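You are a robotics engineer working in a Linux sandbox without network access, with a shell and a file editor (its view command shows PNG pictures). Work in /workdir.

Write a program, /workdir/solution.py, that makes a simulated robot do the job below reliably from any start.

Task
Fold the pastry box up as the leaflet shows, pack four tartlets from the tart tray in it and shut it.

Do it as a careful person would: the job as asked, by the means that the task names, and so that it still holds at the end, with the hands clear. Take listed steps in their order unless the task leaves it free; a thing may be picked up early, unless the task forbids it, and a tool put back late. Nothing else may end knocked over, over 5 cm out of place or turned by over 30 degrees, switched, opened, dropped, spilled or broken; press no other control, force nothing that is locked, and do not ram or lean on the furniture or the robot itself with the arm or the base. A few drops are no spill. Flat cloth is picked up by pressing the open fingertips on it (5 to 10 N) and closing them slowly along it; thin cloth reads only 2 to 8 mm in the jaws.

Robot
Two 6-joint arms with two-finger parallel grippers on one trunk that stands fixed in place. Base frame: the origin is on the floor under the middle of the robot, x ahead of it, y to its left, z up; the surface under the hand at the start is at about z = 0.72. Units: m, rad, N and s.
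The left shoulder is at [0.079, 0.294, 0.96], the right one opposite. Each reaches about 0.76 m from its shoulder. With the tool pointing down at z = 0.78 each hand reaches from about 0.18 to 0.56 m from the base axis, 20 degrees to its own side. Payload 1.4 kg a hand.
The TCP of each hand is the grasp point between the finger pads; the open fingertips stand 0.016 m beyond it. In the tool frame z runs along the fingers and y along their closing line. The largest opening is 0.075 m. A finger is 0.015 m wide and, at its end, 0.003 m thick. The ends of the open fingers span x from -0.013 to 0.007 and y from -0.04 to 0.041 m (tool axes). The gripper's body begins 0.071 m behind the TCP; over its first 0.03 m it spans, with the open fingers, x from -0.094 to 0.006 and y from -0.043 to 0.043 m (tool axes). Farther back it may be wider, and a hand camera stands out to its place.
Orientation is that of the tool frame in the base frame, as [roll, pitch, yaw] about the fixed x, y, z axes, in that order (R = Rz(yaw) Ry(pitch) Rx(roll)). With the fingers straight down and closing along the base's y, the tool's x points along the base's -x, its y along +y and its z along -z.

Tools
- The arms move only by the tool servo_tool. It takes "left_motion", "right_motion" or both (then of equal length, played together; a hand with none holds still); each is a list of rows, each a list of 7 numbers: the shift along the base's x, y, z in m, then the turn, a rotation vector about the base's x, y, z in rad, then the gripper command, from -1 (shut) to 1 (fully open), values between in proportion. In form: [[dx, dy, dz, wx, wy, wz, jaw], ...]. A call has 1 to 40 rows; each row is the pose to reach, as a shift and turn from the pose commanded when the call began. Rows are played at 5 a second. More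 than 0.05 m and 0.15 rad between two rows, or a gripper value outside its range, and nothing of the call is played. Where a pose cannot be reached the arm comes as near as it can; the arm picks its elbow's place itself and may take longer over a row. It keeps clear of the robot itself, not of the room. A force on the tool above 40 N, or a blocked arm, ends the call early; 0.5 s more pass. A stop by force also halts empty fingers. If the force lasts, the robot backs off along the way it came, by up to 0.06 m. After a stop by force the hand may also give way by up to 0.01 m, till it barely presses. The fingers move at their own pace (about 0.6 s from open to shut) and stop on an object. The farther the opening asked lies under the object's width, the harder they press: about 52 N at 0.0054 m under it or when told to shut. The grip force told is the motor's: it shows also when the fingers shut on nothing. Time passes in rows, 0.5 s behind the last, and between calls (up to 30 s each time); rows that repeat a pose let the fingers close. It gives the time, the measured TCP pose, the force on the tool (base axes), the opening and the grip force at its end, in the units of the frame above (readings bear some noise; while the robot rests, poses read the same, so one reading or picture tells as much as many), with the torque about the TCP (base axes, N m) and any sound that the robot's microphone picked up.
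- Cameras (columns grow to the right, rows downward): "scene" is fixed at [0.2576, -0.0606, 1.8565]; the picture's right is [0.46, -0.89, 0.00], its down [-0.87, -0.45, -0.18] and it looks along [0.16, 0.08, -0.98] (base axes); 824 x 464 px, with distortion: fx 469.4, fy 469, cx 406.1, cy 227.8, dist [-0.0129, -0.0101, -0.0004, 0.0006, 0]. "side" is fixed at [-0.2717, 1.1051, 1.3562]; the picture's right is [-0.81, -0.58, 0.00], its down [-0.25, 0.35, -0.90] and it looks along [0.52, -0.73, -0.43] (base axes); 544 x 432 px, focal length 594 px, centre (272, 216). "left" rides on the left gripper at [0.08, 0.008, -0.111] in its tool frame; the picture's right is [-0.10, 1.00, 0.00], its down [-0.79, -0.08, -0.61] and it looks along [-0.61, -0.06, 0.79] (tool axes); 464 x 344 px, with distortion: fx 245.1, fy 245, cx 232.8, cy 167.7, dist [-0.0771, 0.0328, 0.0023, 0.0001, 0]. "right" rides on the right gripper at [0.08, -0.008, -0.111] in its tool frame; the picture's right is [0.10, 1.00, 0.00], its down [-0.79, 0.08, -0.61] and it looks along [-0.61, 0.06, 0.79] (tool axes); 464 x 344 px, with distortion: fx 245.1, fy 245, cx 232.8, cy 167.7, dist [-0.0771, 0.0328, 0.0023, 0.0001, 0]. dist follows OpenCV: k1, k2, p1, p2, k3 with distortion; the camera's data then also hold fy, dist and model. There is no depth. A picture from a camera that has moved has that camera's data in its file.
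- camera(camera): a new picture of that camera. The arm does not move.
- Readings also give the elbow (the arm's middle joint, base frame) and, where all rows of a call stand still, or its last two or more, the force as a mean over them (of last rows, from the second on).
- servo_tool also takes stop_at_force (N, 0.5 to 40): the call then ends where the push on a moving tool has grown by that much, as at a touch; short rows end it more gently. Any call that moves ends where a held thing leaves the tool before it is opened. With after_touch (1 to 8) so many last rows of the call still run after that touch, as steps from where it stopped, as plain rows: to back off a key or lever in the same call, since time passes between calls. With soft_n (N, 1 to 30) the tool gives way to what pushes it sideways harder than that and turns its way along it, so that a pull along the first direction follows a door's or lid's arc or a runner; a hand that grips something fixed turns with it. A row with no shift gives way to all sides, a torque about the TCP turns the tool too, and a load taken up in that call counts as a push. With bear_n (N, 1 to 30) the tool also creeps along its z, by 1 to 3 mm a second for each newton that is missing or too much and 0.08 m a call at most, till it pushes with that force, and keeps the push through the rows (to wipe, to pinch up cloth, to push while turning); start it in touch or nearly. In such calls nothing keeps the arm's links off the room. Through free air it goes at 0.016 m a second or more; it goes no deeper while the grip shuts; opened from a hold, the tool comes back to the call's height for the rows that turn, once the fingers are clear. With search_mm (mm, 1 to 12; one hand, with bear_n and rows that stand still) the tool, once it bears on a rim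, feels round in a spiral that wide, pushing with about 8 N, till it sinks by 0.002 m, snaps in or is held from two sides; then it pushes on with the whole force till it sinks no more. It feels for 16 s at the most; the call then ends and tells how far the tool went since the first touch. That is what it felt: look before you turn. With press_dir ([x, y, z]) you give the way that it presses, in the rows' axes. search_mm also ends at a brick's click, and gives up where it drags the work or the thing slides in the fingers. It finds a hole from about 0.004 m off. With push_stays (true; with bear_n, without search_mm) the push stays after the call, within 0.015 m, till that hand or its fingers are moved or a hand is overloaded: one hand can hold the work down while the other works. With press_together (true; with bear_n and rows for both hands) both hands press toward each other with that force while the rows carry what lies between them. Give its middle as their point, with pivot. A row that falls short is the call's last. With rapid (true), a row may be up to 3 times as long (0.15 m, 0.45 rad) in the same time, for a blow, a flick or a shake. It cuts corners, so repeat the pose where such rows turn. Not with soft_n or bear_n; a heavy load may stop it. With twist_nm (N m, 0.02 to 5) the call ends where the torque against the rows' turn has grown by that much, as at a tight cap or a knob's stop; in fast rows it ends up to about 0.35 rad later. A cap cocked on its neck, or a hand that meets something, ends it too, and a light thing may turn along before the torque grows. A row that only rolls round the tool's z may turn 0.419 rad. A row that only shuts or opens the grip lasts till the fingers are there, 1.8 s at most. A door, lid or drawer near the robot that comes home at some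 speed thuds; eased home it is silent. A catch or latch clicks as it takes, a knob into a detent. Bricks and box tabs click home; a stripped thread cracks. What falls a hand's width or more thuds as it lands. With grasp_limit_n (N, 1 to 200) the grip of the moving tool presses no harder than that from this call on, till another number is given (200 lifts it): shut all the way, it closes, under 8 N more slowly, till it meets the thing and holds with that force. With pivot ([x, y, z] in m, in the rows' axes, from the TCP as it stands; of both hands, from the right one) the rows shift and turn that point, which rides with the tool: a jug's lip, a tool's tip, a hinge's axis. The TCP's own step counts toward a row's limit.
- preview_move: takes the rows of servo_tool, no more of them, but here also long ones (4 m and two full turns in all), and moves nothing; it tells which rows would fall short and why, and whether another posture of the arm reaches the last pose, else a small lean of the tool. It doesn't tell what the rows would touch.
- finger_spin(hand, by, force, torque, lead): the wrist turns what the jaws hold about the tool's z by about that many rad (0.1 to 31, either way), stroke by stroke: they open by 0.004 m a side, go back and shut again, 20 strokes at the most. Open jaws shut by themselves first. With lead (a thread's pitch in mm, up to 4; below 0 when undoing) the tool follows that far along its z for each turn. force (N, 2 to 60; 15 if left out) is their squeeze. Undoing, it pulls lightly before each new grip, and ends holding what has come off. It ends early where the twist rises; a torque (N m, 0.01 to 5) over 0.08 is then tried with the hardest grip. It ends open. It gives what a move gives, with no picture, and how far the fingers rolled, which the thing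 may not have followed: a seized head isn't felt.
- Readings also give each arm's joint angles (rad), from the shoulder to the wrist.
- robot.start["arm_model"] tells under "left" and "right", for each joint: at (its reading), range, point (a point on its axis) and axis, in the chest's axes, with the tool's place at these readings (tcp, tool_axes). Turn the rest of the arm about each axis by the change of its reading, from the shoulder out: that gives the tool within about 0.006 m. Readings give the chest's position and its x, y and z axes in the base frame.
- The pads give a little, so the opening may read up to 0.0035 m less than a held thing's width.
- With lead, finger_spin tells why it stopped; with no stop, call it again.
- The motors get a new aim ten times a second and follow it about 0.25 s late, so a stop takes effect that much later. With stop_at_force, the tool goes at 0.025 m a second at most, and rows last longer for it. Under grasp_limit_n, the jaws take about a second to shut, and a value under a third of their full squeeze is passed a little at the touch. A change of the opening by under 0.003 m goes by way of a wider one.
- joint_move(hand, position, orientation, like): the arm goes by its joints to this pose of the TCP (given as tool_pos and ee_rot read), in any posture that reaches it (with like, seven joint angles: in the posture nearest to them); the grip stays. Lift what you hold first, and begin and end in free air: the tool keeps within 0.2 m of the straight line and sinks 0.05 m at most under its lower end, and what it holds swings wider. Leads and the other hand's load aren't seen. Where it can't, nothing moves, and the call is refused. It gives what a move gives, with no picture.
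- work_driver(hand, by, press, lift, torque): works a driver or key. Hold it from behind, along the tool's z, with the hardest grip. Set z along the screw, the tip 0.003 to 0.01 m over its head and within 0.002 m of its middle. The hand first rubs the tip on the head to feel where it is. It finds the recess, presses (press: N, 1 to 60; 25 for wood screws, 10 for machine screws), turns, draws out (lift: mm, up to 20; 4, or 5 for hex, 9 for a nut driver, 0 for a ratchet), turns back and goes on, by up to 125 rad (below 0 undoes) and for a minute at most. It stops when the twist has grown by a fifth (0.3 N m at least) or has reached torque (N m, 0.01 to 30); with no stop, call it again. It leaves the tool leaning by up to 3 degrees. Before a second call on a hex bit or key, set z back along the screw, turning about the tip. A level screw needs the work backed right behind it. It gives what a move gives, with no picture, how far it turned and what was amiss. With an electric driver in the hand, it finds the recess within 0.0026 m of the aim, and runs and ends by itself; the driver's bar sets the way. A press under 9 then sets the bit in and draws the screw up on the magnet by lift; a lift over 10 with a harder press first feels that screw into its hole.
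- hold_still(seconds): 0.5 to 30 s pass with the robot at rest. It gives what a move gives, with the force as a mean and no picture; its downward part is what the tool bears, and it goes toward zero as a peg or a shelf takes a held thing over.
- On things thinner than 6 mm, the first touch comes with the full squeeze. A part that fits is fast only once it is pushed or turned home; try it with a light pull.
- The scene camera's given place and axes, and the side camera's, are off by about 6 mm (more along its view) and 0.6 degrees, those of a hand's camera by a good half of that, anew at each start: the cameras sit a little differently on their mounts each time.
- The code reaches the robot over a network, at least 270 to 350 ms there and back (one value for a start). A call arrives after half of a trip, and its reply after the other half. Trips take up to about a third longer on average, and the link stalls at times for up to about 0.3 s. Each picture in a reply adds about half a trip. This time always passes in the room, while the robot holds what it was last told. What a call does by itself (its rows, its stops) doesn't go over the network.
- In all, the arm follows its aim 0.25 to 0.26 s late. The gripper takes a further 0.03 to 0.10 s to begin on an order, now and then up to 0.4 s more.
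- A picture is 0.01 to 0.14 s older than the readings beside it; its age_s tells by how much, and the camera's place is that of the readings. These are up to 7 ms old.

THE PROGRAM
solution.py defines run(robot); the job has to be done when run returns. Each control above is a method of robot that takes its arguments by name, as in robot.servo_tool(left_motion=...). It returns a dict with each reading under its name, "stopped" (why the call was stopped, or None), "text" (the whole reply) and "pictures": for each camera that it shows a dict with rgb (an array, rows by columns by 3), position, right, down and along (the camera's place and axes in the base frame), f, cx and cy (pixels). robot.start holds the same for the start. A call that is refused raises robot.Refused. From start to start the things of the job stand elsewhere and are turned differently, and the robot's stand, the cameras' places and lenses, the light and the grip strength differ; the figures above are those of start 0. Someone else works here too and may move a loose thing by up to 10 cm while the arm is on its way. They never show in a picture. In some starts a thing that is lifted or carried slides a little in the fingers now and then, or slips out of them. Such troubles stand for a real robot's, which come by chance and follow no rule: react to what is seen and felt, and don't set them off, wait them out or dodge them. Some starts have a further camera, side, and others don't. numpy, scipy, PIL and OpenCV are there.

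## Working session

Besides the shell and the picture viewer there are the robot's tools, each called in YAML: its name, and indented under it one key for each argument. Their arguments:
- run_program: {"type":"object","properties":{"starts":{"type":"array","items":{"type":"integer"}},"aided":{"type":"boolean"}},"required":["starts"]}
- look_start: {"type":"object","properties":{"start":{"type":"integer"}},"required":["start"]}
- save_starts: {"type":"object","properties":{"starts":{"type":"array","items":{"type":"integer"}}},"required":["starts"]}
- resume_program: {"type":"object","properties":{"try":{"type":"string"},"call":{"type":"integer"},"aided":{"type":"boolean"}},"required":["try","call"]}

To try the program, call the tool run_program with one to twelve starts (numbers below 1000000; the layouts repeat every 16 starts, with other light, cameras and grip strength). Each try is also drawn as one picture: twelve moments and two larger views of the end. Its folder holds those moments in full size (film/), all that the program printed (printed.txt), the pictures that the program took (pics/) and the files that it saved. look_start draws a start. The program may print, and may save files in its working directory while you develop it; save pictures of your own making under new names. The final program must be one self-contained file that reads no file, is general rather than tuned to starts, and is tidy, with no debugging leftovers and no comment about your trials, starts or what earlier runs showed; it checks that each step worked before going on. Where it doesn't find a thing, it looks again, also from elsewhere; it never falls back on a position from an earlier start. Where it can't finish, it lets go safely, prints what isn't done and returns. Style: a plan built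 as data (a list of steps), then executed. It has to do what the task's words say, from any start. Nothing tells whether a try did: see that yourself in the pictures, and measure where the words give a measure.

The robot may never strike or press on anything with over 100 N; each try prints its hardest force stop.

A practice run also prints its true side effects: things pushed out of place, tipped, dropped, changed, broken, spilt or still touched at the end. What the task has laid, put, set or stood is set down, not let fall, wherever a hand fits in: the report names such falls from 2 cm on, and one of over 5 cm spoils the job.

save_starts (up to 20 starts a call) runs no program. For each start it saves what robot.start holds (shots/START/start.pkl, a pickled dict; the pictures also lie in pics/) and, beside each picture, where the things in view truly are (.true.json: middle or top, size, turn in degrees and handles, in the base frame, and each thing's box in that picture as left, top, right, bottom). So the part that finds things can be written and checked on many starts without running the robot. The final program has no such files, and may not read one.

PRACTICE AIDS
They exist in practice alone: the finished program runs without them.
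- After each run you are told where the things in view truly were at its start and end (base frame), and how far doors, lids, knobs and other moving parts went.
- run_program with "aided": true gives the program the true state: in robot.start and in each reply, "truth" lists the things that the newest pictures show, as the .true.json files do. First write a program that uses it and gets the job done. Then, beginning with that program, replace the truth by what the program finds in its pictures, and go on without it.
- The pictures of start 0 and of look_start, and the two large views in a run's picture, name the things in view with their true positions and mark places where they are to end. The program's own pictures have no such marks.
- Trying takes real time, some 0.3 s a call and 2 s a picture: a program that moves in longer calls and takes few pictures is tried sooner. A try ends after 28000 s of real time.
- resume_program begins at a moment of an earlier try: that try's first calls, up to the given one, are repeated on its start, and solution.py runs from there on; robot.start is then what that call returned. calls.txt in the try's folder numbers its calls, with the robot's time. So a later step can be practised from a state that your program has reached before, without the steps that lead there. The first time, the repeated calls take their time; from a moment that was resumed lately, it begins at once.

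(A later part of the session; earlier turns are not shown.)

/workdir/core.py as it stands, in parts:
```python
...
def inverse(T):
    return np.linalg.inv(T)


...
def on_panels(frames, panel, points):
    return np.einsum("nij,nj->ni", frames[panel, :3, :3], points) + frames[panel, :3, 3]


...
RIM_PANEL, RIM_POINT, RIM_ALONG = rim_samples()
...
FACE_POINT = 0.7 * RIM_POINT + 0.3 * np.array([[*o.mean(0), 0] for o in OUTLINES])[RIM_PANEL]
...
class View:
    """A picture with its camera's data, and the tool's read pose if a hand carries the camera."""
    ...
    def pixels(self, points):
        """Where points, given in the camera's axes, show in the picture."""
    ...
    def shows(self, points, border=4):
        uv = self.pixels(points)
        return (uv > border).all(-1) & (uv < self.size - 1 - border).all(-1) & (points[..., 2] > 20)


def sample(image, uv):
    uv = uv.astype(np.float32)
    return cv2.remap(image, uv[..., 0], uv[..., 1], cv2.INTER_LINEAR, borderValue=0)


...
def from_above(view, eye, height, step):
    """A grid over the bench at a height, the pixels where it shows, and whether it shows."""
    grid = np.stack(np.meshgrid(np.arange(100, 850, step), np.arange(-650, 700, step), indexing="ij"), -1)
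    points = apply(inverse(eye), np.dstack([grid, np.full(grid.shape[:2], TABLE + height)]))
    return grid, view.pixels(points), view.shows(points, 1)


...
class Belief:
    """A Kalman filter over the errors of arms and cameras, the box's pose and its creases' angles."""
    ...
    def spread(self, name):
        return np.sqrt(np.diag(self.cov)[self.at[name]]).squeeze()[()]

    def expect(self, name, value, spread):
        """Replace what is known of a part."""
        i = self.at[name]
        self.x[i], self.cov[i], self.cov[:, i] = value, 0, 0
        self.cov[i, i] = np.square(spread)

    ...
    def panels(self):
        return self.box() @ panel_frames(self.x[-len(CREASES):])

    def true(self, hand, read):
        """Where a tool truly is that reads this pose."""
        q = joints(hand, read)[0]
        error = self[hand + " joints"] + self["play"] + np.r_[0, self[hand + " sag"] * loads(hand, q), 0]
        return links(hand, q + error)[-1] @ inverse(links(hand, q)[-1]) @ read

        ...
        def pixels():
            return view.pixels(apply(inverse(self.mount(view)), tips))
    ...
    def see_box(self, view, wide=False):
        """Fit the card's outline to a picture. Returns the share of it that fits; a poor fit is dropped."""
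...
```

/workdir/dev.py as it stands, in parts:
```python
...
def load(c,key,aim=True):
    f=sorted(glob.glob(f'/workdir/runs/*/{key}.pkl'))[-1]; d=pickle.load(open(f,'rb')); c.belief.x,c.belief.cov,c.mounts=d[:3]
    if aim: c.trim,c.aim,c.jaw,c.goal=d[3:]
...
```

```bash
cd /workdir && cat solution.py && cat dev.py && cat lid.sh seg.sh tl.sh
```

```text
import sys; sys.path.insert(0,'/workdir')
from dev import *
from steps import *
J=Job
SHOW[0]=('  !!','RESULT')

X=[385]
class At:
    def __init__(s,dx,y,yaw): s.v=(dx,y,yaw)
    def __call__(s,c): return np.array(s.v)+[c.x0,0,0]
def first(c):
    from_truth(c); c.park('right'); c.x0=np.clip(c.belief['box'][0],385,415)
def side_up(c,side,ear,*at):
    for _ in range(6):
        if c.belief[side]>38: return
        if c.belief[ear]<10: c.pinch_up(ear)
        else: c.lever_up(side,ear,*at)
    print('RESULT side failed'); raise SystemExit
def place(c,at):
    for _ in range(4):
        if np.hypot(*(c.belief['box'][:2]-at[:2]))>25: c.drag(shift(*at[:2],TABLE)@turn(z=c.belief['box'][2]))
def curls(c):
    if c.x0>400: c.curl_front('IW',12,(70,))
    c.curl_front('WT',2.5,(125,118,110))
def locked(c):
    if c.belief['FW']<80 or c.belief['WT']<70: print('RESULT not locked'); raise SystemExit
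PLAN=[(first,),(J.calibrate,'left'),(place,At(-5,175,0)),(J.calibrate,'right'),
      (side_up,'RS','RBE',At(0,175,10),At(0,175,-5)),(side_up,'LS','LBE',At(0,175,-5),At(0,165,0)),
      (J.bend,'RS',(147,143,139),(76,84),14,10),(J.bend,'LS',(147,143,139),(76,84),14,10,At(0,165,0)),
      (J.hold,'right',(0,-45)),(J.fold_ear,'left','LBE',80),(J.fold_ear,'left','RBE',80),(J.let_go,),(J.hold,'left',(0,40)),(J.fold_ear,'right','LFE',70),(J.fold_ear,'right','RFE',70),(J.let_go,),
      (J.tip_over,'FW',At(0,165,0)),(curls,),(J.hold,'left',(0,35),26),(J.lock_front,'right'),(J.let_go,),(locked,),
      (J.tip_over,'BW',At(-15,170,4)),(J.hold_front,At(0,175,20)),(J.raise_lid,),
      (J.fold_wing,'RW'),(J.present,At(0,175,5)),(J.fold_wing,'LW'),(J.fold_tuck,),
      (J.present,At(0,80,0)),(J.let_go,),(J.pack,),(J.pack,),(J.pack,),(J.pack,),
      (J.prop_front,),(J.lower_lid,),(J.take_lid,),(J.prop_back,),(J.shut,),
      ]
def run(robot):
    play(begin(robot,Job),PLAN)
import pickle,os,glob,re
from core import *
np.set_printoptions(precision=1,suppress=True,linewidth=220)
SH={'left side':'LS','right side':'RS','left front ear':'LFE','right front ear':'RFE','left back ear':'LBE','right back ear':'RBE','front wall':'FW','wall top':'WT','inner wall':'IW','back wall':'BW','lid':'LID','left lid wing':'LW','right lid wing':'RW','lid flap':'TUCK'}
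f1=lambda v:' '.join('%.1f'%x for x in v)
f0=lambda v:' '.join('%.0f'%x for x in v)
LOG=[]
import builtins
_print=builtins.print
ONLY=[]
SHOW=[None]   # None: all; else only the lines that start with one of these
def _log(*a,**k):
    t=' '.join(map(str,a))
    if k.get('file'): return _print(*a,**k)
    if os.getcwd()!='/workdir':
        with open('all.txt','a') as f: f.write(t+'\n')
    if SHOW[0] is None or t.startswith(SHOW[0]): _print(t)
builtins.print=_log
def truth(c):
    ang={}; box=None
    for t in c.reply.get('truth') or []:
        if t['name']=='pastry box': box=t
        elif 'now' in t and 'pastry' in t['name']: k=t['name'][11:]; ang[SH.get(k,k)]=t['now']
    return box,ang
def say(c,tag,*hands,pt=None):
    box,ang=truth(c); s=tag
    for h in hands:
        p=finger(0,0) if pt is None else pt
        LOG.append((h,c.aim[h],c.reading(h),c.reply[h+'_contact_force'],c.reply[h+'_ft_torque'],tag)); pickle.dump(LOG,open('log.pkl','wb'))
        s+=f" | {h[0]} {f1(apply(c.pose(h),p))} F {f0(c.force(h))} w{c.opening(h):.1f}"
        if c.reply[h+'_grip_force']>1.5: s+=f" g{c.reply[h+'_grip_force']:.0f}"
    if box: s+=f" | box {f0(apply(inverse(c.belief.box()),1000*np.array(box['centre'])))} y{(box['yaw']-c.belief['box'][2]+180)%360-180:.0f} t{box['tilt']:.0f}"
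    s+=' '+' '.join(f'{k}{ang[k]:.0f}' for k in CREASES if abs(ang.get(k,0))>0.9 and (not ONLY or k in ONLY))
    snd=[l for l in c.reply['text'].split('\n') if not l.startswith(('left_','right_','time_s','chest','left joints','right joints','Pictures','pictures'))]
    snd=' '.join(l for l in snd if not l.startswith(('stops so far','taken','stopped'))).replace('approached as far as the arm can','').replace('; the commanded pose is now the measured one','')
    print(s,snd[:110])
    if 'out of reach' in c.reply['text'] and not getattr(c,'lax',0): raise SystemExit
def from_truth(c,box=True,spread=(8,8,3)):
    b,ang=truth(c)
    if box and b: c.belief.expect('box',[b['centre'][0]*1e3,b['centre'][1]*1e3,b['yaw']],spread)
    for k,v in ang.items(): c.belief.expect(k,v,0.3 if abs(v)<1 else 1)
def draw(c,view,name,sc=2):
    im=view.rgb[:,:,::-1]; im=(255*np.clip(im/np.percentile(im,99.5),0,1)**0.75).astype(np.uint8); im=cv2.resize(im,None,fx=sc,fy=sc,interpolation=cv2.INTER_CUBIC)
    F=inverse(c.belief.eye(view))@c.belief.panels()
    for p in view.pixels(on_panels(F,RIM_PANEL,RIM_POINT+[0,0,1.5])):
        if abs(p).max()<2000: cv2.circle(im,tuple(((p+.5)*sc-.5).round().astype(int)),1,(255,0,0),-1)
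    cv2.imwrite(name+'.png',im)
def look(c,h,wide=False,quiet=False):
    v=c.view(h); a=apply(c.pose(h),finger(0,0)) if h in HANDS else np.zeros(3)
    s=c.belief.see_box(v,wide)
    if not quiet: print('  look',h,'%.2f'%s,c.belief.debug['found'],'innov',f1(apply(c.pose(h),finger(0,0))-a) if h in HANDS else '','box',c.belief['box'])
    return v
def save(c,key): pickle.dump((c.belief.x,c.belief.cov,c.mounts,c.trim,c.aim,c.jaw,c.goal),open(f'{key}.pkl','wb'))
def load(c,key,aim=True):
    f=sorted(glob.glob(f'/workdir/runs/*/{key}.pkl'))[-1]; d=pickle.load(open(f,'rb')); c.belief.x,c.belief.cov,c.mounts=d[:3]
    if aim: c.trim,c.aim,c.jaw,c.goal=d[3:]
def natural(c,h,p):
    d=apply(inverse(c.belief.box()),shoulder(h))-p
    return np.degrees(np.arctan2(d[1],d[0]))
def reachable(c,h,p,heading,need=4):
    "least outward lean"
    a=natural(c,h,np.array(p,float))
    for lean in range(0,50,5):
        T=shift(*p)@turn(-lean*sin(a),lean*cos(a),0)@tool([0,0,0],heading)
        if margin(h,c.belief.box()@T)>need: break
    return T
def park(c,h):
    return inverse(c.belief.box())@tool([300,400 if h=='left' else -330,900],180)
def calibrate(c):
    from_truth(c)
    c.move(right=[(park(c,'right'),75)])
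    for h,views in (('left',[([0,0,150],180),([0,60,110],110),([0,-60,90],215),([-30,-40,50],150)]),('right',[([0,0,150],215),([0,-60,90],265),([0,-70,90],160),([20,-70,50],215)])):
        got=False
        for i,(p,head) in enumerate(views):
            T=reachable(c,h,p,head)
            c.move(**{h:[(T,75),T,T]},speed=200); v=c.view(h)
            if not got: got=c.belief.see_fingers(v,c.opening(h))
            a=apply(c.pose(h),finger(0,0)); s=c.belief.see_box(v,wide=i<2)
            print('cal',h[0],'%.2f'%s,c.belief.debug['found'],'innov',f1(apply(c.pose(h),finger(0,0))-a),got,'lag',c.lag(h))
        c.move(**{h:[park(c,h)]},speed=200)

def leaning(c,h,p,heading,lean,point=finger(0,0)):
    a=natural(c,h,np.array(p,float))
    return shift(*p)@turn(-lean*sin(a),lean*cos(a),0)@tool([0,0,0],heading,point=point)

_y=np.load('/workdir/col.npy')
def balls(h,T,j):
    F=list(links(h,joints(h,T)[0])); F[-1]=T; x=_y; P=[];R=[]
    def add(k,a,b,r,n,r2=None):
        u=np.linspace(0,1,n)[:,None]; P.append(apply(F[k],(1-u)*np.array(a)+u*np.array(b))); R.append(r+u[:,0]*((r if r2 is None else r2)-r))
    for s in(-1,1): add(4,[0,s*(j/2+3),8],[-40,s*(j/2+25),-55],8,4,8)
    add(4,[x[8],-50,-85],[x[8],50,-85],8,4)
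    add(4,[x[12],-x[13],x[14]],[x[12],x[13],x[14]],x[15],4)
    add(4,[-44,0,x[16]],[-44,0,x[17]],x[18],3)
    add(4,[x[19],0,x[20]],[x[21],0,x[22]],x[23],3,x[24])
    add(2,[x[25],0,x[26]],[x[27],0,x[28]],x[29],3,x[30])
    add(1,[30,0,50],[225,0,62],45,6,30)
    return np.concatenate(P),np.concatenate(R)
def arm_gap2(A,B,ja=0,jb=0):
    P,R=balls('left',A,ja);Q,S=balls('right',B,jb); return (np.linalg.norm(P[:,None]-Q,axis=2)-R[:,None]-S).min()
def body_gap(h,T,j=0):
    P,R=balls(h,T,j); q=np.abs(P-[-200,0,788])-[364,450,88]
    return (np.linalg.norm(np.maximum(q,0),axis=1)+np.minimum(q.max(1),0)-R).min()

# ---- harness
class Counted:
    def __init__(s,robot,n): s.r=robot; s.n=n; s.start=robot.start; s.Refused=robot.Refused
    def __getattr__(s,k):
        f=getattr(s.r,k)
        def g(**kw):
            s.n+=1; r=f(**kw)
            if r.get('stopped'): print('  !!',s.n,r['stopped'][:90])
            for l in r.get('text','').split('\n'):
                if re.search('sound|click|heard|thud|crack',l,re.I): print('  !!',s.n,l[:120])
            return r
        return g
QUIET=[]
def dbg(c,tag,*hands,view=None,pt=None):
    n=getattr(c.robot,'n',0)
    if view is not None and not getattr(c,'mock',0): draw(c,view,f'fit{n:03d}')
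    c.lax=1; say(c,f'{n} '+tag,*hands,pt=pt)
def begin(robot,cls):
    "a fresh job, or the saved one of the moment that is resumed"
    t=robot.start['time_s']; job=cls.__new__(cls)
    if t<0.5:
        job.__init__(Counted(robot,0)); job.step=0; job.mock=type(robot).__name__=='Mock'; return job
    best=None
    for f in glob.glob('/workdir/runs/*/state_*.pkl'):
        d=pickle.load(open(f,'rb')); r=d['reply']
        e=abs(r['time_s']-t)/1000+sum(np.abs(np.array(r[h+'_tool_pos'])-robot.start[h+'_tool_pos']).sum() for h in HANDS)
        if best is None or e<best[0]-1e-9 or (abs(e-best[0])<1e-9 and f>best[1]): best=(e,f,d)
    e,f,d=best; print('resumed',f[14:],'%.4f'%e); n=d.pop('calls'); job.__dict__.update(d); job.robot=Counted(robot,n); job.mock=False; job.reply={**d['reply'],**robot.start}
    return job
def keep(job):
    d={k:v for k,v in job.__dict__.items() if k!='robot'}; d['reply']={k:v for k,v in job.reply.items() if k!='pictures'}; d['calls']=job.robot.n
    pickle.dump(d,open(f'state_{job.robot.n:04d}.pkl','wb'))
def play(job,plan,first=None):
    if first is not None: job.step=first
    while job.step<len(plan):
        f,*a=plan[job.step]; a=[x(job) if type(x).__name__=='At' else x for x in a]; f(job,*a); job.step+=1
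        job.reply=job.robot.hold_still(seconds=0.5); keep(job)
        say(job,f'== step {job.step-1} {f.__name__} {[x for x in a if isinstance(x,(str,int))]} call {job.robot.n} t{job.reply["time_s"]:.0f}')

AID=True
def aid(c,view,guesses):
    box,ang=truth(c)
    if not c.mock: pickle.dump(dict(camera=view.camera,pic=c.reply['pictures'][view.camera],tool=view.tool,belief=c.belief,guesses=guesses,ang=ang,box=box,jaw=dict(c.jaw)),open(f'view{c.robot.n:03d}.pkl','wb'))
    if c.mock:
        for k,v in guesses.items(): c.belief.expect(k,v[-1],1)
        return {}
    if not AID: return guesses
    for k,v in ang.items(): c.belief.expect(k,v,0.3 if abs(v)<1 else 1)
    for k in guesses:
        if k not in ang: print('   no truth for',k)
    return {k:v for k,v in guesses.items() if k not in ang}

def keepview(c,view):
    if not c.mock: pickle.dump(dict(camera=view.camera,pic=c.reply['pictures'][view.camera],tool=view.tool,belief=c.belief,truth=c.reply.get('truth'),jaw=dict(c.jaw)),open(f'tview{c.robot.n:03d}.pkl','wb'))
def true_tart(c,at):
    T=[(apply(inverse(c.belief.box()),1000*np.array(t['centre'])),t['tilt']) for t in c.reply.get('truth') or [] if t['name']=='tartlet']
    if not T: return '-'
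    p,t=min(T,key=lambda p:np.linalg.norm(p[0][:2]-at)); return f0(p)+f' t{t}'
#!/bin/bash
d=$(ls -d runs/* | tail -1); sed -E 's/ +/ /g; s/ (RFE|LFE|FW|WT|IW|RBE|LBE|RS|LS)-?[0-9]+//g; s/ w0.[0-9] g[0-9]+//g; s/(-?[0-9]+)\.[0-9]( |$)/\1 /g' $d/all.txt | cut -c1-${1:-170}
#!/bin/bash
# seg.sh RUN FROM_STEP TO_STEP [width]: the log between two steps of every start of a run
for d in runs/$(printf %03d $((10#$1)))_start*; do echo "--- ${d##*_}"; awk -v a="== step $(($2-1)) " -v b="== step $3 " 'index($0,a)==1{f=1;next} f{print} index($0,b)==1{f=0}' $d/all.txt | sed -E 's/ +/ /g; s/\| box [-0-9]+ [-0-9]+ [-0-9]+ y[-0-9]+ t0//' | grep -E "${PAT:-.}" | cut -c1-${4:-140}; done
#!/bin/bash
# tl.sh [width]: the newest run's log, shortened
d=$(ls -d runs/* | tail -1); sed -E 's/ +/ /g; s/ ('"${DROP:-RBE|LBE}"')-?[0-9]+//g; s/\| box [-0-9]+ [-0-9]+ [-0-9]+ y[-0-9]+ t0//' $d/all.txt | grep -E "${PAT:-.}" | cut -c1-${1:-170}
```

```bash
cd /workdir && ls runs | tail -75 | tr '\n' ' '; echo; for d in runs/06* runs/07* runs/08*; do n=$(ls $d/view*.pkl 2>/dev/null | wc -l); [ $n -gt 8 ] && echo "$d $n $(stat -c %y $(ls -tr $d/view*.pkl | head -1) | cut -c12-19) $(stat -c %y $(ls -tr $d/view*.pkl | tail -1) | cut -c12-19) $(grep '== step' $d/all.txt | sed -n '1p;$p' | cut -c1-60 | sed -E 's/\|.*//' | tr '\n' ' ')"; done; cat mock.py; time python3 mock.py 4 | tail -3 | cut -c1-200
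```

```text
041_start6 042_start6 043_start6 044_start6 045_start6 046_start6 047_start6 048_start6 049_start6 050_start6 051_start6 052_start6 053_start6 054_start6 055_start6 056_start6 057_start6 058_start6 059_start6 060_start6 061_start6 062_start6 063_start0 063_start1 063_start10 063_start11 063_start14 063_start2 063_start3 063_start4 063_start5 063_start7 063_start8 063_start9 064_start4 064_start6 064_start7 065_start6 066_start4 066_start7 067_start10 067_start4 067_start7 068_start10 068_start4 069_start4 069_start7 070_start4 070_start7 071_start10 071_start7 072_start7 073_start7 074_start7 075_start7 076_start7 077_start7 078_start7 079_start7 080_start7 081_start7 082_start7 083_start7 084_start7 085_start7 086_start7 087_start7 088_start7 089_start7 090_start7 091_start7 092_start7 093_start7 094_start7 095_start7 
runs/061_start6 26 08:04:17 08:11:50 
runs/063_start0 16 08:27:17 08:30:24 
runs/063_start1 10 08:28:17 08:30:38 
runs/063_start10 10 08:27:45 08:30:08 
runs/063_start11 10 08:28:18 08:30:40 
runs/063_start14 12 08:27:17 08:30:04 
runs/063_start2 10 08:28:14 08:30:33 
runs/063_start3 16 08:27:18 08:30:27 
runs/063_start4 10 08:28:21 08:30:42 
runs/063_start5 10 08:27:47 08:30:09 
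runs/063_start7 10 08:27:49 08:30:16 
runs/063_start8 12 08:27:19 08:30:03 
runs/063_start9 16 08:27:45 08:30:41 
runs/064_start4 30 08:41:09 08:50:05 == step 0 first [] call 2 t3  == step 17 let_go [] call 186 t428  
runs/064_start6 30 08:41:12 08:51:38 == step 0 first [] call 2 t4  == step 19 bend ['FW', 22, 6] call 195 t484  
runs/064_start7 34 08:41:13 08:52:03 == step 0 first [] call 2 t3  == step 19 bend ['FW', 22, 6] call 216 t514  
runs/066_start4 29 09:20:23 09:31:17 == step 0 first [] call 2 t3  == step 21 let_go [] call 219 t502  
runs/066_start7 31 09:20:25 09:31:36 == step 0 first [] call 2 t3  == step 21 let_go [] call 223 t516  
runs/067_start10 30 12:26:41 12:33:00 == step 0 first [] call 2 t4  == step 17 let_go [] call 184 t443  
runs/067_start4 29 12:26:43 12:34:25 == step 0 first [] call 2 t3  == step 21 let_go [] call 229 t505  
runs/067_start7 31 12:26:45 12:34:53 == step 0 first [] call 2 t3  == step 21 let_go [] call 234 t526  
runs/068_start10 33 12:47:40 12:58:30 == step 0 first [] call 2 t4  == step 20 let_go [] call 241 t548  
runs/068_start4 31 12:47:39 12:58:23 == step 0 first [] call 2 t3  == step 20 let_go [] call 234 t540  
runs/069_start4 38 13:05:14 13:16:10 == step 0 first [] call 2 t3  == step 24 turn_flap ['BW', 'TUCK', 6] call 261 t611  
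runs/069_start7 38 13:05:17 13:16:17 == step 0 first [] call 2 t3  == step 24 turn_flap ['BW', 'TUCK', 6] call 260 t613  
runs/070_start4 31 13:27:40 13:36:35 == step 0 first [] call 2 t3  == step 20 let_go [] call 229 t527  
runs/070_start7 33 13:27:41 13:37:16 == step 0 first [] call 2 t3  == step 20 let_go [] call 239 t547  
runs/071_start10 35 13:43:38 13:53:01 == step 0 first [] call 2 t4  == step 20 let_go [] call 252 t590  
runs/071_start7 33 13:43:40 13:52:31 == step 0 first [] call 2 t3  == step 20 let_go [] call 238 t554  
runs/075_start7 12 14:17:13 14:21:49 == step 18 hold ['left', 26] call 201 t487  == step 25 fold_wing ['RW'] call 296 t706  
runs/076_start7 21 14:37:54 14:47:51 == step 18 hold ['left', 26] call 201 t487  == step 29 shut [] call 399 t940  
runs/083_start7 12 15:53:20 15:59:13 == step 25 fold_wing ['RW'] call 298 t700  == step 35 pack [] call 432 t998  
runs/084_start7 12 16:04:48 16:09:36 == step 29 push_lid [] call 341 t819  == step 37 shut [] call 523 t1190  
runs/089_start7 12 18:11:13 18:16:47 == step 28 fold_tuck [] call 360 t854  == step 39 shut [] call 534 t1196  
# dry run of solution.py on a kinematic stand-in: python3 mock.py START
import sys,pickle,importlib,os,tempfile
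sys.path.insert(0,'/workdir')
import dev
from core import *
import core
class Mock:
    class Refused(Exception): pass
    def __init__(s,n):
        s.start=pickle.load(open(f'/workdir/shots/{n}/start.pkl','rb'))
        import json,glob
        s.start['truth']=json.load(open(glob.glob(f'/workdir/shots/{n}/pics/*scene*.true.json')[0]))['things']
        c=Cell(s); s.T=dict(c.aim); s.m=c.mounts; s.j={h:75 for h in HANDS}; s.n=0; s.rows=0
    def reply(s):
        r=dict(s.start,stopped=None,text='')
        for h in HANDS:
            r[h+'_tool_pos']=s.T[h][:3,3]/1000; r[h+'_ee_rot']=Rotation.from_matrix(s.T[h][:3,:3]).as_euler('xyz'); r[h+'_gripper_width']=max(1.7,s.j[h])/1000
        return r
    def servo_tool(s,**kw):
        s.n+=1; A=dict(s.T); worst={}
        n=max(len(kw.get(h+'_motion',[])) for h in HANDS); s.rows+=n
        for i in range(n):
            for h in HANDS:
                if h+'_motion' in kw:
                    r=kw[h+'_motion'][i]; T=turn(*np.degrees(r[3:6]))@A[h]; T[:3,3]=A[h][:3,3]+1000*np.array(r[:3]); s.T[h]=T; s.j[h]=(r[6]+1)*37.5
                    worst['reach '+h]=min(worst.get('reach '+h,99),margin(h,T))
                    worst['body '+h]=min(worst.get('body '+h,99),dev.body_gap(h,T,s.j[h]))
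            worst['arms']=min(worst.get('arms',99),dev.arm_gap2(s.T['left'],s.T['right'],s.j['left'],s.j['right'])-8)
        bad={k:round(v) for k,v in worst.items() if v<0}
        if bad:
            import traceback
            ln=[f.lineno for f in traceback.extract_stack() if f.filename.endswith(('solution.py','steps.py'))]
            print('!! line',ln,bad,{h:joints(h,s.T[h])[0].round() for h in HANDS if 'reach '+h in bad},file=sys.stderr)
        return s.reply()
    def hold_still(s,**k): return s.reply()
    def preview_move(s,**k): return dict(text='')
    def camera(s,camera):
        p=dict(s.start['pictures'].get(camera,s.start['pictures']['scene']))
        if camera in HANDS:
            T=s.T[camera]@s.m[camera]; p.update(position=T[:3,3]/1000,right=T[:3,0],down=T[:3,1],along=T[:3,2],rgb=p['rgb']*0+1)
        return dict(pictures={camera:p},stopped=None,text='')
if __name__=='__main__':
    import solution,io,contextlib; dev.SHOW[0]=None
    for n in sys.argv[1:]:
        os.chdir(tempfile.mkdtemp()); m=Mock(int(n))
        buf=io.StringIO()
        with contextlib.redirect_stdout(buf): solution.run(m)
        print('\n'.join(l.split(' | ')[0] for l in buf.getvalue().split('\n') if 'choose' in l))
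        print('start',n,'calls',m.n,'rows',m.rows)
choose right 180 10 slack 14
choose left 90 -26 0 slack 8
start 4 calls 295 rows 2328grep: runs/061_start6/all.txt: No such file or directory
grep: runs/063_start0/all.txt: No such file or directory
grep: runs/063_start1/all.txt: No such file or directory
grep: runs/063_start10/all.txt: No such file or directory
grep: runs/063_start11/all.txt: No such file or directory
grep: runs/063_start14/all.txt: No such file or directory
grep: runs/063_start2/all.txt: No such file or directory
grep: runs/063_start3/all.txt: No such file or directory
grep: runs/063_start4/all.txt: No such file or directory
grep: runs/063_start5/all.txt: No such file or directory
grep: runs/063_start7/all.txt: No such file or directory
grep: runs/063_start8/all.txt: No such file or directory
grep: runs/063_start9/all.txt: No such file or directory
!! line [38, 624, 601, 61] {'arms': -5} {}
!! line [38, 666, 249, 245, 135, 61] {'reach right': -7} {'right': array([49., 46., 73., 38., 90., -0.])}
!! line [38, 666, 249, 245, 135, 61] {'reach right': -7} {'right': array([49., 46., 73., 38., 90., -0.])}
!! line [38, 666, 249, 245, 135, 61] {'reach right': -7} {'right': array([49., 46., 73., 38., 90., -0.])}
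!! line [38, 727, 718, 135, 61] {'reach right': -7} {'right': array([ 22.,  40., 107.,  11., 131.,  29.])}
!! line [38, 794, 61] {'arms': -17} {}
!! line [38, 794, 61] {'arms': -18} {}
!! line [38, 796, 61] {'arms': -18} {}
!! line [38, 796, 61] {'arms': -10} {}
!! line [38, 796, 61] {'arms': -10} {}
!! line [38, 794, 61] {'arms': -2} {}

real	1m36.860s
user	1m40.922s
sys	0m3.859s
```

```bash
cd /workdir && python3 -c "
import cv2,numpy as np,glob
ims=[]
for s in (13,0,1,14,8,3):
    f=glob.glob(f'shots/{s}/pics/*scene.png')[0]; im=cv2.imread(f); im=cv2.resize(im,None,fx=.9,fy=.9); cv2.putText(im,str(s),(5,25),0,1,(0,0,255),2); ims.append(im)
cv2.imwrite('v/a.png',np.vstack([np.hstack(ims[i:i+2]) for i in (0,2,4)]))
"; ls shots/13 shots/13/pics; python3 -c "
import json,glob
for t in json.load(open(glob.glob('/workdir/shots/13/pics/*scene.true.json')[0])): print({k:v for k,v in t.items() if k!='box'}) if 'pastry box' not in t['name'][:10] or t['name']=='pastry box' else 0
" 2>&1 | cut -c1-220 | head -20
```

```text
shots/13:
pics
start.pkl

shots/13/pics:
000_left.json
000_left.png
000_left.true.json
000_right.json
000_right.png
000_right.true.json
000_scene.json
000_scene.png
000_scene.true.json
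000_side.json
000_side.png
000_side.true.json
Traceback (most recent call last):
  File "<string>", line 3, in <module>
    for t in json.load(open(glob.glob('/workdir/shots/13/pics/*scene.true.json')[0])): print({k:v for k,v in t.items() if k!='box'}) if 'pastry box' not in t['name'][:10] or t['name']=='pastry box' else 0
                                                                                                                                                            ~^^^^^^^^
TypeError: string indices must be integers, not 'str'
```

View /workdir/v/a.png

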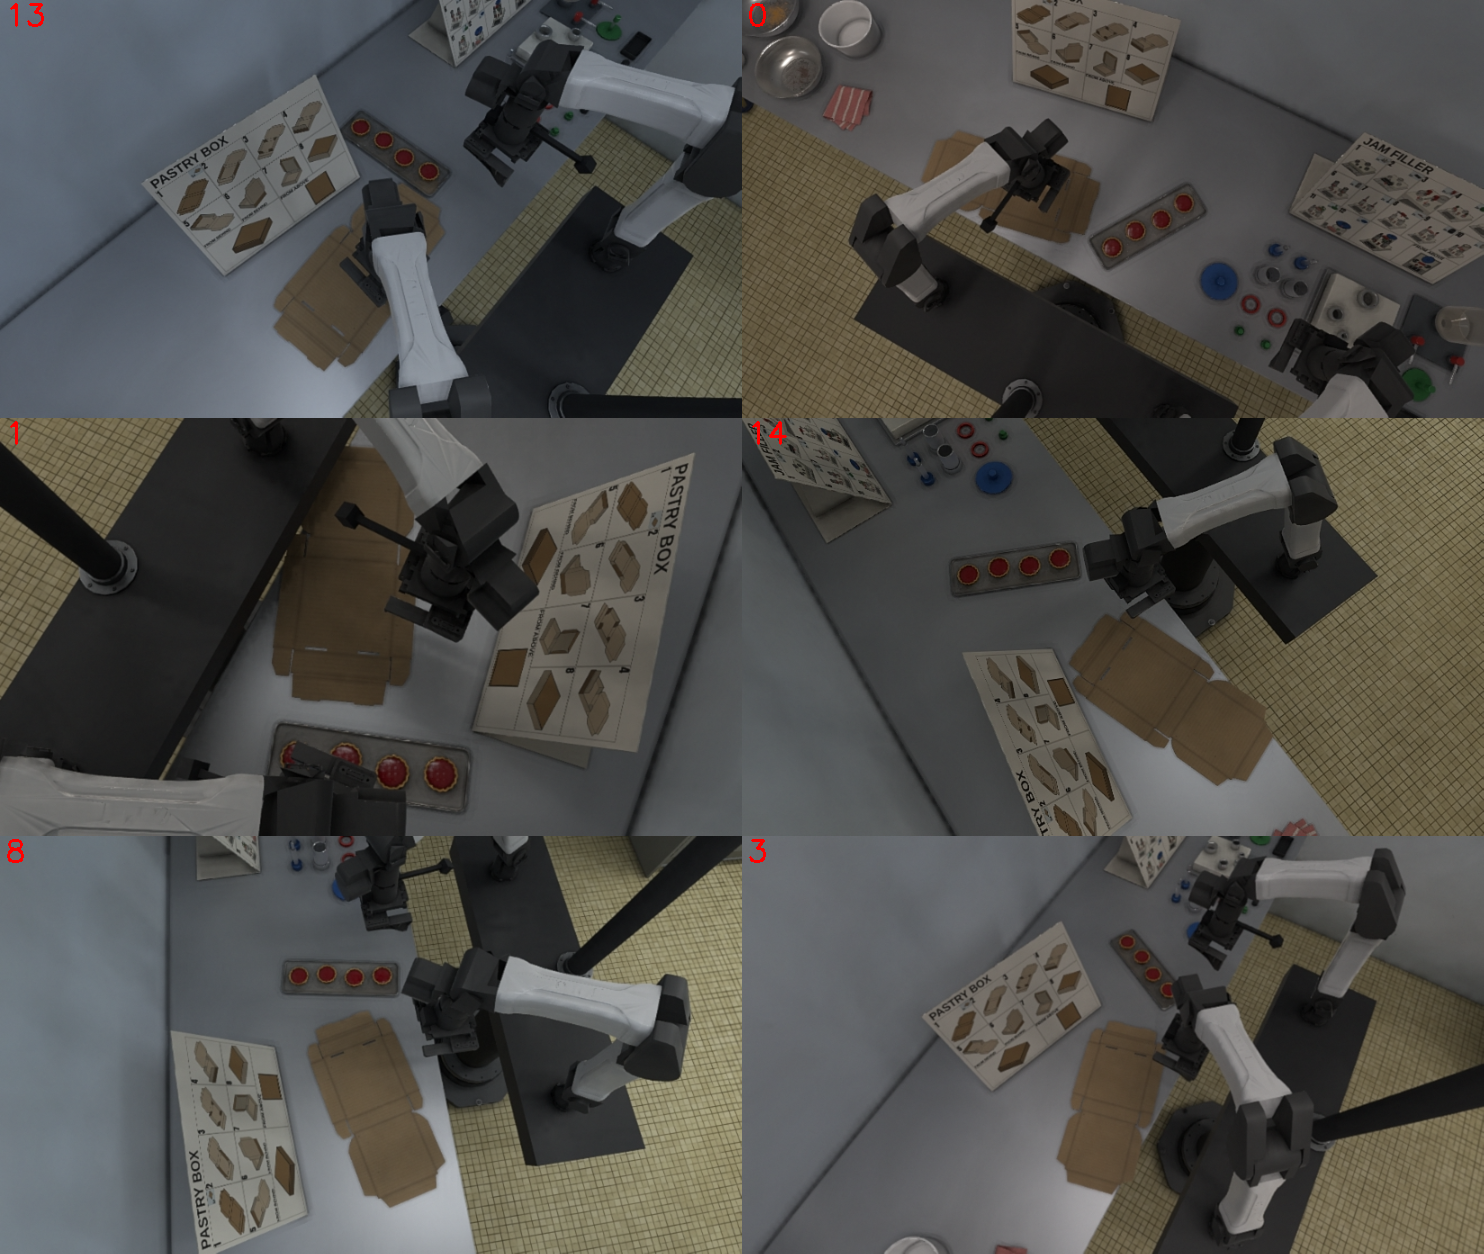

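```bash
cd /workdir && python3 -c "
import cv2,numpy as np,glob,json
ims=[]
for s in (13,1,0):
    f=glob.glob(f'shots/{s}/pics/*side.png')
    if f: im=cv2.imread(f[0]); im=(255*(im/255)**.7).astype(np.uint8); cv2.putText(im,str(s),(5,25),0,1,(0,0,255),2); ims.append(im)
cv2.imwrite('v/a.png',np.hstack(ims))
for s in range(16):
    T=json.load(open(glob.glob(f'/workdir/shots/{s}/pics/*scene.true.json')[0]))['things']
    if s==13: print(sorted(set(t['name'] for t in T)))
    print(s,[(t['name'],np.round(1000*np.array(t.get('centre',t.get('top')))).tolist(),t.get('yaw')) for t in T if 'leaflet' in t['name'] or 'tray' in t['name'] or t['name']=='pastry box'])
"; cat fits.py; cat trip.py
```

```text
0 [('pastry box', [398.0, 245.0, 721.0], 11.0)]
1 [('pastry box', [283.0, 138.0, 721.0], 21.0), ('tart tray', [434.0, -89.0, 724.0], -73.0)]
2 [('pastry box', [460.0, 165.0, 721.0], -7.0)]
3 [('pastry box', [447.0, 81.0, 721.0], 16.0), ('tart tray', [555.0, -290.0, 724.0], -117.0)]
4 [('pastry box', [380.0, 90.0, 721.0], 29.0)]
5 [('pastry box', [329.0, 148.0, 721.0], -15.0)]
6 [('pastry box', [465.0, 142.0, 721.0], -3.0), ('tart tray', [536.0, -120.0, 724.0], -98.0)]
7 [('pastry box', [352.0, -18.0, 721.0], -15.0), ('tart tray', [410.0, -312.0, 724.0], 75.0)]
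8 [('pastry box', [493.0, 166.0, 721.0], 14.0), ('tart tray', [519.0, -117.0, 724.0], -100.0)]
9 [('pastry box', [423.0, 3.0, 721.0], 8.0), ('tart tray', [579.0, -227.0, 724.0], 103.0)]
10 [('pastry box', [467.0, 170.0, 721.0], -21.0)]
11 [('pastry box', [330.0, 72.0, 721.0], 11.0), ('tart tray', [392.0, -296.0, 724.0], 132.0)]
12 [('pastry box', [453.0, 164.0, 721.0], -11.0), ('tart tray', [508.0, -129.0, 724.0], -97.0)]
['pastry box', 'pastry box back wall', 'pastry box front wall', 'pastry box inner wall', 'pastry box inside', 'pastry box left side', 'pastry box lid', 'pastry box right back ear', 'pastry box right front ear', 'pastry box right lid wing', 'pastry box right side', 'pastry box wall top', 'tartlet']
13 [('pastry box', [431.0, 116.0, 721.0], -174.0)]
14 [('pastry box', [455.0, 301.0, 721.0], 19.0)]
15 [('pastry box', [449.0, 165.0, 721.0], -23.0), ('tart tray', [500.0, -262.0, 724.0], -100.0)]
import cv2,numpy as np,sys,glob,os
run=sorted(glob.glob('/workdir/runs/*'))[-1] if sys.argv[1]=='-' else glob.glob(f'/workdir/runs/{int(sys.argv[1]):03d}_*')[0]
fs=[f'{run}/fit{int(n):03d}.png' for n in sys.argv[4:]] or sorted(glob.glob(run+'/fit*.png'))
cols=int(sys.argv[2]); sc=float(sys.argv[3]); ims=[]
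for f in fs:
    i=cv2.resize(cv2.imread(f),None,fx=sc,fy=sc,interpolation=cv2.INTER_AREA); cv2.putText(i,os.path.basename(f)[:-4],(3,14),0,0.5,(0,255,255),1); ims.append(i)
h=max(i.shape[0] for i in ims); w=max(i.shape[1] for i in ims)
M=np.zeros(((len(ims)+cols-1)//cols*h,min(cols,len(ims))*w,3),np.uint8)
for k,i in enumerate(ims): M[k//cols*h:k//cols*h+i.shape[0],k%cols*w:k%cols*w+i.shape[1]]=i
cv2.imwrite('/workdir/v/a.png',M); print(len(ims),M.shape)
# trip.py RUN first count [step]: scene + hand pictures in rows
import cv2,numpy as np,glob,sys
d=glob.glob(f'runs/{int(sys.argv[1]):03d}_*')[0]
fs=sorted(glob.glob(d+'/pics/*.png'))
tri=[fs[i:i+3] for i in range(len(fs)-2) if 'scene' in fs[i] and 'left' in fs[i+1] and 'right' in fs[i+2]]
rows=[]
for k in map(int,sys.argv[2:]):
    s,l,r=(cv2.imread(f) for f in tri[k]); g=lambda i:(255*np.clip(i/np.percentile(i,99.5),0,1)**0.75).astype(np.uint8)
    rows.append(np.hstack([cv2.resize(g(s[70:290,170:450]),(438,344),interpolation=cv2.INTER_CUBIC),g(l),g(r)]))
cv2.imwrite('v/a.png',np.vstack(rows)); print(len(tri))
```

View /workdir/v/a.png

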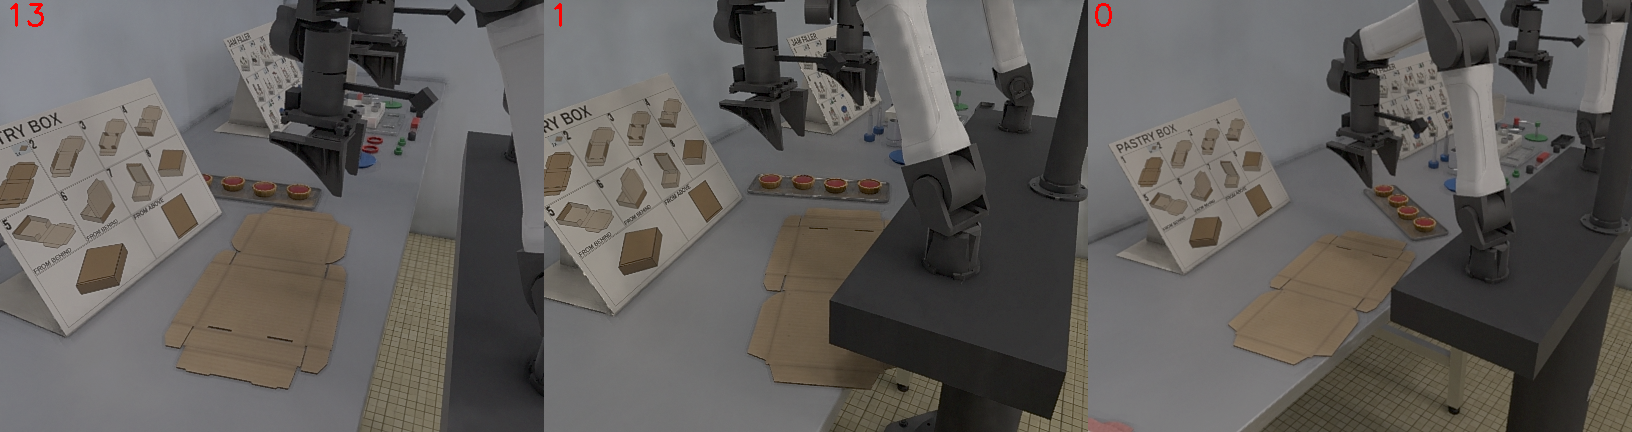

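```bash
cd /workdir && cat > t17.py <<'EOF'
import sys,glob,pickle,copy,itertools,collections
from core import *
R=collections.defaultdict(list)
for f in sorted(sum((glob.glob(f'runs/{r}*/view*.pkl') for r in sys.argv[1:]),[])):
    d=pickle.load(open(f,'rb'))
    if not d['guesses']: continue
    view=View(d['camera'],d['pic'],d['tool']); fits=[]; g=d['guesses']
    for wide in (False,True):
        for angles in itertools.product(*g.values()):
            b=copy.deepcopy(d['belief'])
            for n,a in zip(g,angles): b.expect(n,a,15)
            fits.append((b.see_box(view,wide),b))
        share,b=max(fits,key=lambda f:f[0])
        if share>0.7: break
    for n in g:
        if n in d['ang']: R[n].append(f"{g[n][-1]:.0f}>{b[n]:.0f}~{b.spread(n):.0f}/{d['ang'][n]:.0f}"+('' if share>.7 else f'({share:.2f})'))
for n in R: print(n,' '.join(R[n]))
EOF
time python3 t17.py 067 069 070 071 075 076 083 089
```

```text
RBE 25>21~2/24 30>30~15/29(0.09) 80>80~15/29(0.08) 25>17~2/18 30>28~4/28 80>80~3/82 25>21~2/21 30>35~3/30 80>81~3/81 25>16~2/17 30>17~3/17 30>30~4/28 80>81~3/82 25>23~2/24 30>32~4/28 80>80~3/81 25>21~2/23 30>33~4/29 80>80~3/82 25>23~2/24 30>33~4/28 80>80~3/81 25>22~2/24 30>30~3/30 30>30~4/34 80>79~3/80 25>22~2/22 30>32~4/28 80>79~2/80
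RS 28>28~15/24(0.09) 86>86~15/24(0.12) 56>55~2/51 86>85~3/87 47>47~3/45 86>86~1/87 -0>-2~3/-1 53>59~2/55 86>83~3/87 47>45~3/43 86>90~11/87 54>58~2/54 86>78~3/86(0.69) 47>47~3/44 86>84~7/87 40>39~3/35 55>51~2/47 86>76~3/87(0.60) 47>45~3/42 86>88~1/87
LBE 25>0~15/0(0.07) 25>25~15/0(0.08) 25>25~15/0(0.07) 25>25~15/0(0.09) 30>30~15/0(0.15) 80>80~15/0(0.09) 25>21~3/24 30>31~2/30 80>80~15/79 25>16~3/23 30>21~1/21 80>80~15/82 25>20~3/24 30>29~2/28 80>80~15/79 25>17~3/24 30>31~2/31 80>80~15/81 25>22~3/25 30>31~2/31 80>80~15/80 25>19~3/24 30>29~2/28 80>80~15/81 25>22~3/24 30>30~2/29 80>80~15/85 25>22~3/24 30>28~2/28 80>80~15/82
LS 0>0~15/0(0.15) 81>81~15/0(0.15) 49>47~1/46 81>82~1/80 45>45~1/43 81>85~4/78 54>51~1/51 83>84~1/82 51>48~1/47 83>88~3/82 54>51~1/50 83>87~2/82 51>48~1/46 83>86~3/82 47>48~1/46 81>83~1/80 51>49~1/48 83>88~3/82
LFE 80>80~15/0(0.10) 80>80~15/83 80>80~15/80 80>80~15/82 80>80~15/80 80>80~15/82 80>80~15/80 70>70~15/70 70>70~15/70
RFE 80>80~15/0(0.08) 80>79~14/84 80>79~14/84 80>79~14/84 80>78~14/85 80>80~14/84 80>78~14/88 70>68~14/73 70>70~14/74
FW 16>16~15/29 90>90~15/86(0.50) 16>16~15/29 90>69~5/67 16>16~15/29 15>16~2/16 90>90~2/13(0.50) 16>16~15/29 15>17~2/16 90>37~5/12 16>16~15/29 15>16~2/16 90>57~5/61 16>16~15/28 15>16~2/16 90>82~2/83(0.51) 16>16~15/29 15>22~3/22 15>15~6/18 90>56~5/45 21>21~15/31 15>19~3/20 90>74~2/52 90>90~1/89 90>89~1/89
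WT 90>90~15/11(0.50) 90>75~12/39 90>90~15/1(0.50) 90>97~14/12 90>85~12/2 90>90~15/28(0.51) 67>59~7/54 90>88~12/54 71>66~2/65 90>78~12/25 85>83~15/81 85>85~15/82
IW 90>90~15/1(0.50) 90>90~15/2 76>74~2/77 90>90~15/75(0.50) 76>72~2/63 90>90~15/82 76>73~2/75 90>90~15/85 76>75~2/77 90>90~15/108(0.51) 35>23~4/23 90>90~15/19 90>90~15/72 95>95~15/98 95>95~15/96
BW 26>26~15/30 50>40~0/40 26>26~15/29 50>41~0/40 26>31~1/31 26>31~1/31 90>90~15/36(0.00) 52>26~2/24
RW 71>72~2/71 88>91~2/89(0.59) 63>66~2/64 88>93~2/90(0.58) 55>58~2/57
LW 78>79~15/78 88>80~11/65 85>98~3/63 55>55~15/55
TUCK 88>86~2/88 88>88~15/89(0.43) 57>57~15/62 80>72~2/72
LID 90>90~15/4(0.00) 70>75~1/72 73>73~1/73 70>59~1/67
real	1m31.398s
user	1m36.530s
sys	0m0.412s
```

```bash
cd /workdir && head -30 runs/067_start10/all.txt | cut -c1-170; echo; grep -A7 'step 28' runs/089_start7/all.txt | sed -E 's/ (RFE|LFE|FW|WT|IW|RBE|LBE|RS|LS)-?[0-9]+//g' | cut -c1-170; ls runs/063_start0; grep -il 'someone\|moved' runs/*/printed.txt runs/*/calls.txt 2>/dev/null | head; cat mk.py
```

```text
== step 0 first [] call 2 t4 | box 0 0 1 y0 t0  
choose left 0 0 slack 7
4 cal 0.98 True | l 10.6 2.4 164.3 F -2 -0 -0 w75.0 | box -1 -0 1 y-1 t0  
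choose left 0 0 slack 26
6 cal 0.95 True | l -22.8 53.9 97.9 F 2 1 1 w75.0 | box -1 -2 1 y-0 t0  
choose left 0 0 slack 16
8 cal 0.96 True | l 15.1 -34.5 93.7 F -2 -0 -0 w75.0 | box 1 -1 1 y0 t0  
choose left 0 0 slack 35
10 cal 0.81 True | l -35.5 28.6 47.8 F -2 -1 0 w75.0 | box 1 -1 1 y0 t0  
== step 1 calibrate ['left'] call 11 t21 | box 1 -1 1 y0 t0  
choose left 0 slack 23
13 see 0.91 d0.3  | box 2 -1 1 y0 t0  
14 dragged | l -78.6 -27.6 2.9 F 4 2 8 w69.9 | box -58 -25 1 y-3 t0  
16 see 0.87 d0.8  | box 4 -2 2 y0 t0  
== step 2 place [] call 17 t33 | box 4 -2 2 y0 t0  
choose right 30 40 slack 18
20 cal 0.98 True | r -2.7 -36.7 160.8 F -2 -5 -2 w74.8 | box 4 1 2 y1 t0  
choose right 20 0 slack 18
22 cal 0.87 True | r 26.0 -55.1 103.5 F -0 -1 -1 w74.8 | box 4 1 2 y1 t0  
choose right 30 40 slack 19
24 cal 0.97 True | r -23.9 -3.5 89.1 F -1 -2 0 w74.8 | box 4 3 2 y1 t0  
choose right 20 0 slack 13
26 cal 0.94 True | r -1.3 -44.6 52.5 F -0 -2 0 w74.8 | box 4 2 2 y1 t0  
== step 3 calibrate ['right'] call 27 t57 | box 4 2 2 y1 t0  
choose left 90 10 slack 12
30 see 0.96 d1.1  | box 4 1 2 y1 t0  
35 closed | l 102.5 106.1 -1.5 F -1 -1 21 w46.9 g14 | box 4 2 2 y1 t0  
36 rolled | l 103.9 95.9 16.3 F -2 1 13 w39.5 g12 | box 4 2 2 y1 t0 RBE53 
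39 see 0.94 d0.8  | box 3 -0 2 y1 t0 RBE24 
== step 4 ear_up ['RBE'] call 40 t82 | box 3 -0 2 y1 t0 RBE24 

== step 28 fold_tuck [] call 360 t854 | box -2 -3 1 y-0 t0 LW86 TUCK62 
367 holding | r -24.0 -76.5 25.6 F -1 1 11 w9.1 g22 | box -3 10 1 y0 t0 BW38 
== step 29 present [] call 368 t866 | box -3 10 1 y0 t0 BW38 
== step 30 let_go [] call 370 t871 | box -10 -24 1 y1 t0 BW40 
choose right 20 slack 25
372 see 0.92 d0.6  | box -0 -0 1 y-0 t0 BW40 
tartlets [] ['151 -387', '75 -374', '3 -345', '-72 -333']
choose 151 -387 33 37 20 0 -15 ['-8', '-7', '-5', '5', '6', '6', '6', '6', '6']
calls.txt
film.png
fit004.png
fit006.png
fit008.png
fit010.png
fit013.png
fit016.png
fit018.png
fit021.png
fit023.png
fit026.png
fit028.png
fit031.png
fit035.png
fit037.png
fit039.png
fit041.png
fit045.png
fit053.png
fit056.png
fit064.png
fit067.png
fit075.png
fit078.png
fit087.png
log.pkl
printed.txt
solution.py
state_0002.pkl
state_0011.pkl
state_0032.pkl
state_0042.pkl
state_0054.pkl
state_0065.pkl
state_0076.pkl
state_0088.pkl
view013.pkl
view016.pkl
view018.pkl
view021.pkl
view023.pkl
view026.pkl
view028.pkl
view031.pkl
view045.pkl
view053.pkl
view056.pkl
view064.pkl
view067.pkl
view075.pkl
view078.pkl
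view087.pkl
# dry run from a step on: python3 mk.py STEP X0 [angles like BW=50]
import sys,mock,dev,os,tempfile,time
from steps import *
import solution
os.chdir(tempfile.mkdtemp()); dev.SHOW[0]=('choose',)
m=mock.Mock(int(os.environ.get("L",7))); m.start['truth']=[]; j=dev.begin(m,Job); j.x0=float(sys.argv[2])
for n,v in dict(RS=88,LS=88,RFE=90,LFE=90,RBE=82,LBE=82,FW=90,WT=81,IW=98).items(): j.belief.expect(n,v,1)
j.belief.expect('box',(j.x0,165,0),1)
for a in sys.argv[3:]: k,v=a.split('='); j.belief.expect(k,eval(v),1)
t=time.time(); dev.play(j,solution.PLAN,int(sys.argv[1])); print('choose time',time.time()-t,m.n,m.rows)
```

```bash
cd /workdir && cat > t18.py <<'EOF'
import pickle,glob,json
from core import *
for s in range(16):
    st=pickle.load(open(f'shots/{s}/start.pkl','rb')); v=View('scene',st['pictures']['scene'])
    T=json.load(open(glob.glob(f'shots/{s}/pics/*scene.true.json')[0]))['things']; b=[t for t in T if t['name']=='pastry box'][0]
    B=Belief(); B.expect('box',[*1000*np.array(b['centre'][:2]),b['yaw']],1)
    uv=v.pixels(on_panels(inverse(v.pose)@B.panels(),RIM_PANEL,FACE_POINT)); ok=v.shows(on_panels(inverse(v.pose)@B.panels(),RIM_PANEL,FACE_POINT))
    u,w=uv[ok].round().astype(int).T; seed=(v.red+v.yellow)[w,u]>0.25
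    grid,g,sh=from_above(v,v.pose,0,4); m=sh&(grid[...,0]>320)
    r0,y0,g0=(np.median(sample(a,g)[m]) for a in (v.red,v.yellow,v.smooth[...,1]))
    fl=sh&(grid[...,0]<200)&(sample(v.yellow,g)-y0>0.2)
    print(s,'bench %.2f %.2f %.0f'%(r0,y0,g0),'card %.2f %.2f %.2f'%(np.median(v.red[w,u][seed])-r0,np.median(v.yellow[w,u][seed])-y0,np.median(v.smooth[w,u,1][seed])/g0),'floor %.2f %.2f'%(np.median(sample(v.red,g)[fl])-r0,np.median(sample(v.yellow,g)[fl])-y0) if fl.any() else '')
EOF
python3 t18.py
```

```text
0 bench 0.03 0.00 76 card 0.18 0.30 0.71 floor 0.08 0.29
1 bench 0.00 0.02 75 card 0.18 0.29 0.65 floor 0.17 0.29
2 bench 0.00 0.02 73 card 0.19 0.30 0.84 floor 0.09 0.29
3 bench 0.01 -0.01 80 card 0.18 0.29 0.88 floor 0.08 0.28
4 bench -0.03 -0.04 82 card 0.18 0.28 0.70 floor 0.08 0.27
5 bench -0.01 -0.00 71 card 0.19 0.30 0.69 floor 0.07 0.26
6 bench 0.06 0.06 73 card 0.19 0.31 0.89 floor 0.09 0.29
7 bench -0.07 -0.05 75 card 0.19 0.30 0.66 floor 0.08 0.28
8 bench -0.03 -0.03 86 card 0.17 0.28 0.93 floor 0.07 0.27
9 bench 0.00 -0.02 76 card 0.18 0.29 0.76 floor 0.07 0.26
10 bench -0.09 -0.07 69 card 0.19 0.30 0.71 floor 0.09 0.30
11 bench -0.05 -0.05 80 card 0.19 0.29 0.67 floor 0.09 0.29
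12 bench 0.04 -0.01 83 card 0.17 0.28 0.93 floor 0.06 0.27
13 bench -0.06 -0.08 77 card 0.19 0.29 0.87 floor 0.07 0.28
14 bench -0.01 0.01 65 card 0.19 0.30 0.93 floor 0.08 0.28
15 bench 0.02 -0.02 65 card 0.18 0.29 0.92 floor 0.07 0.27
```

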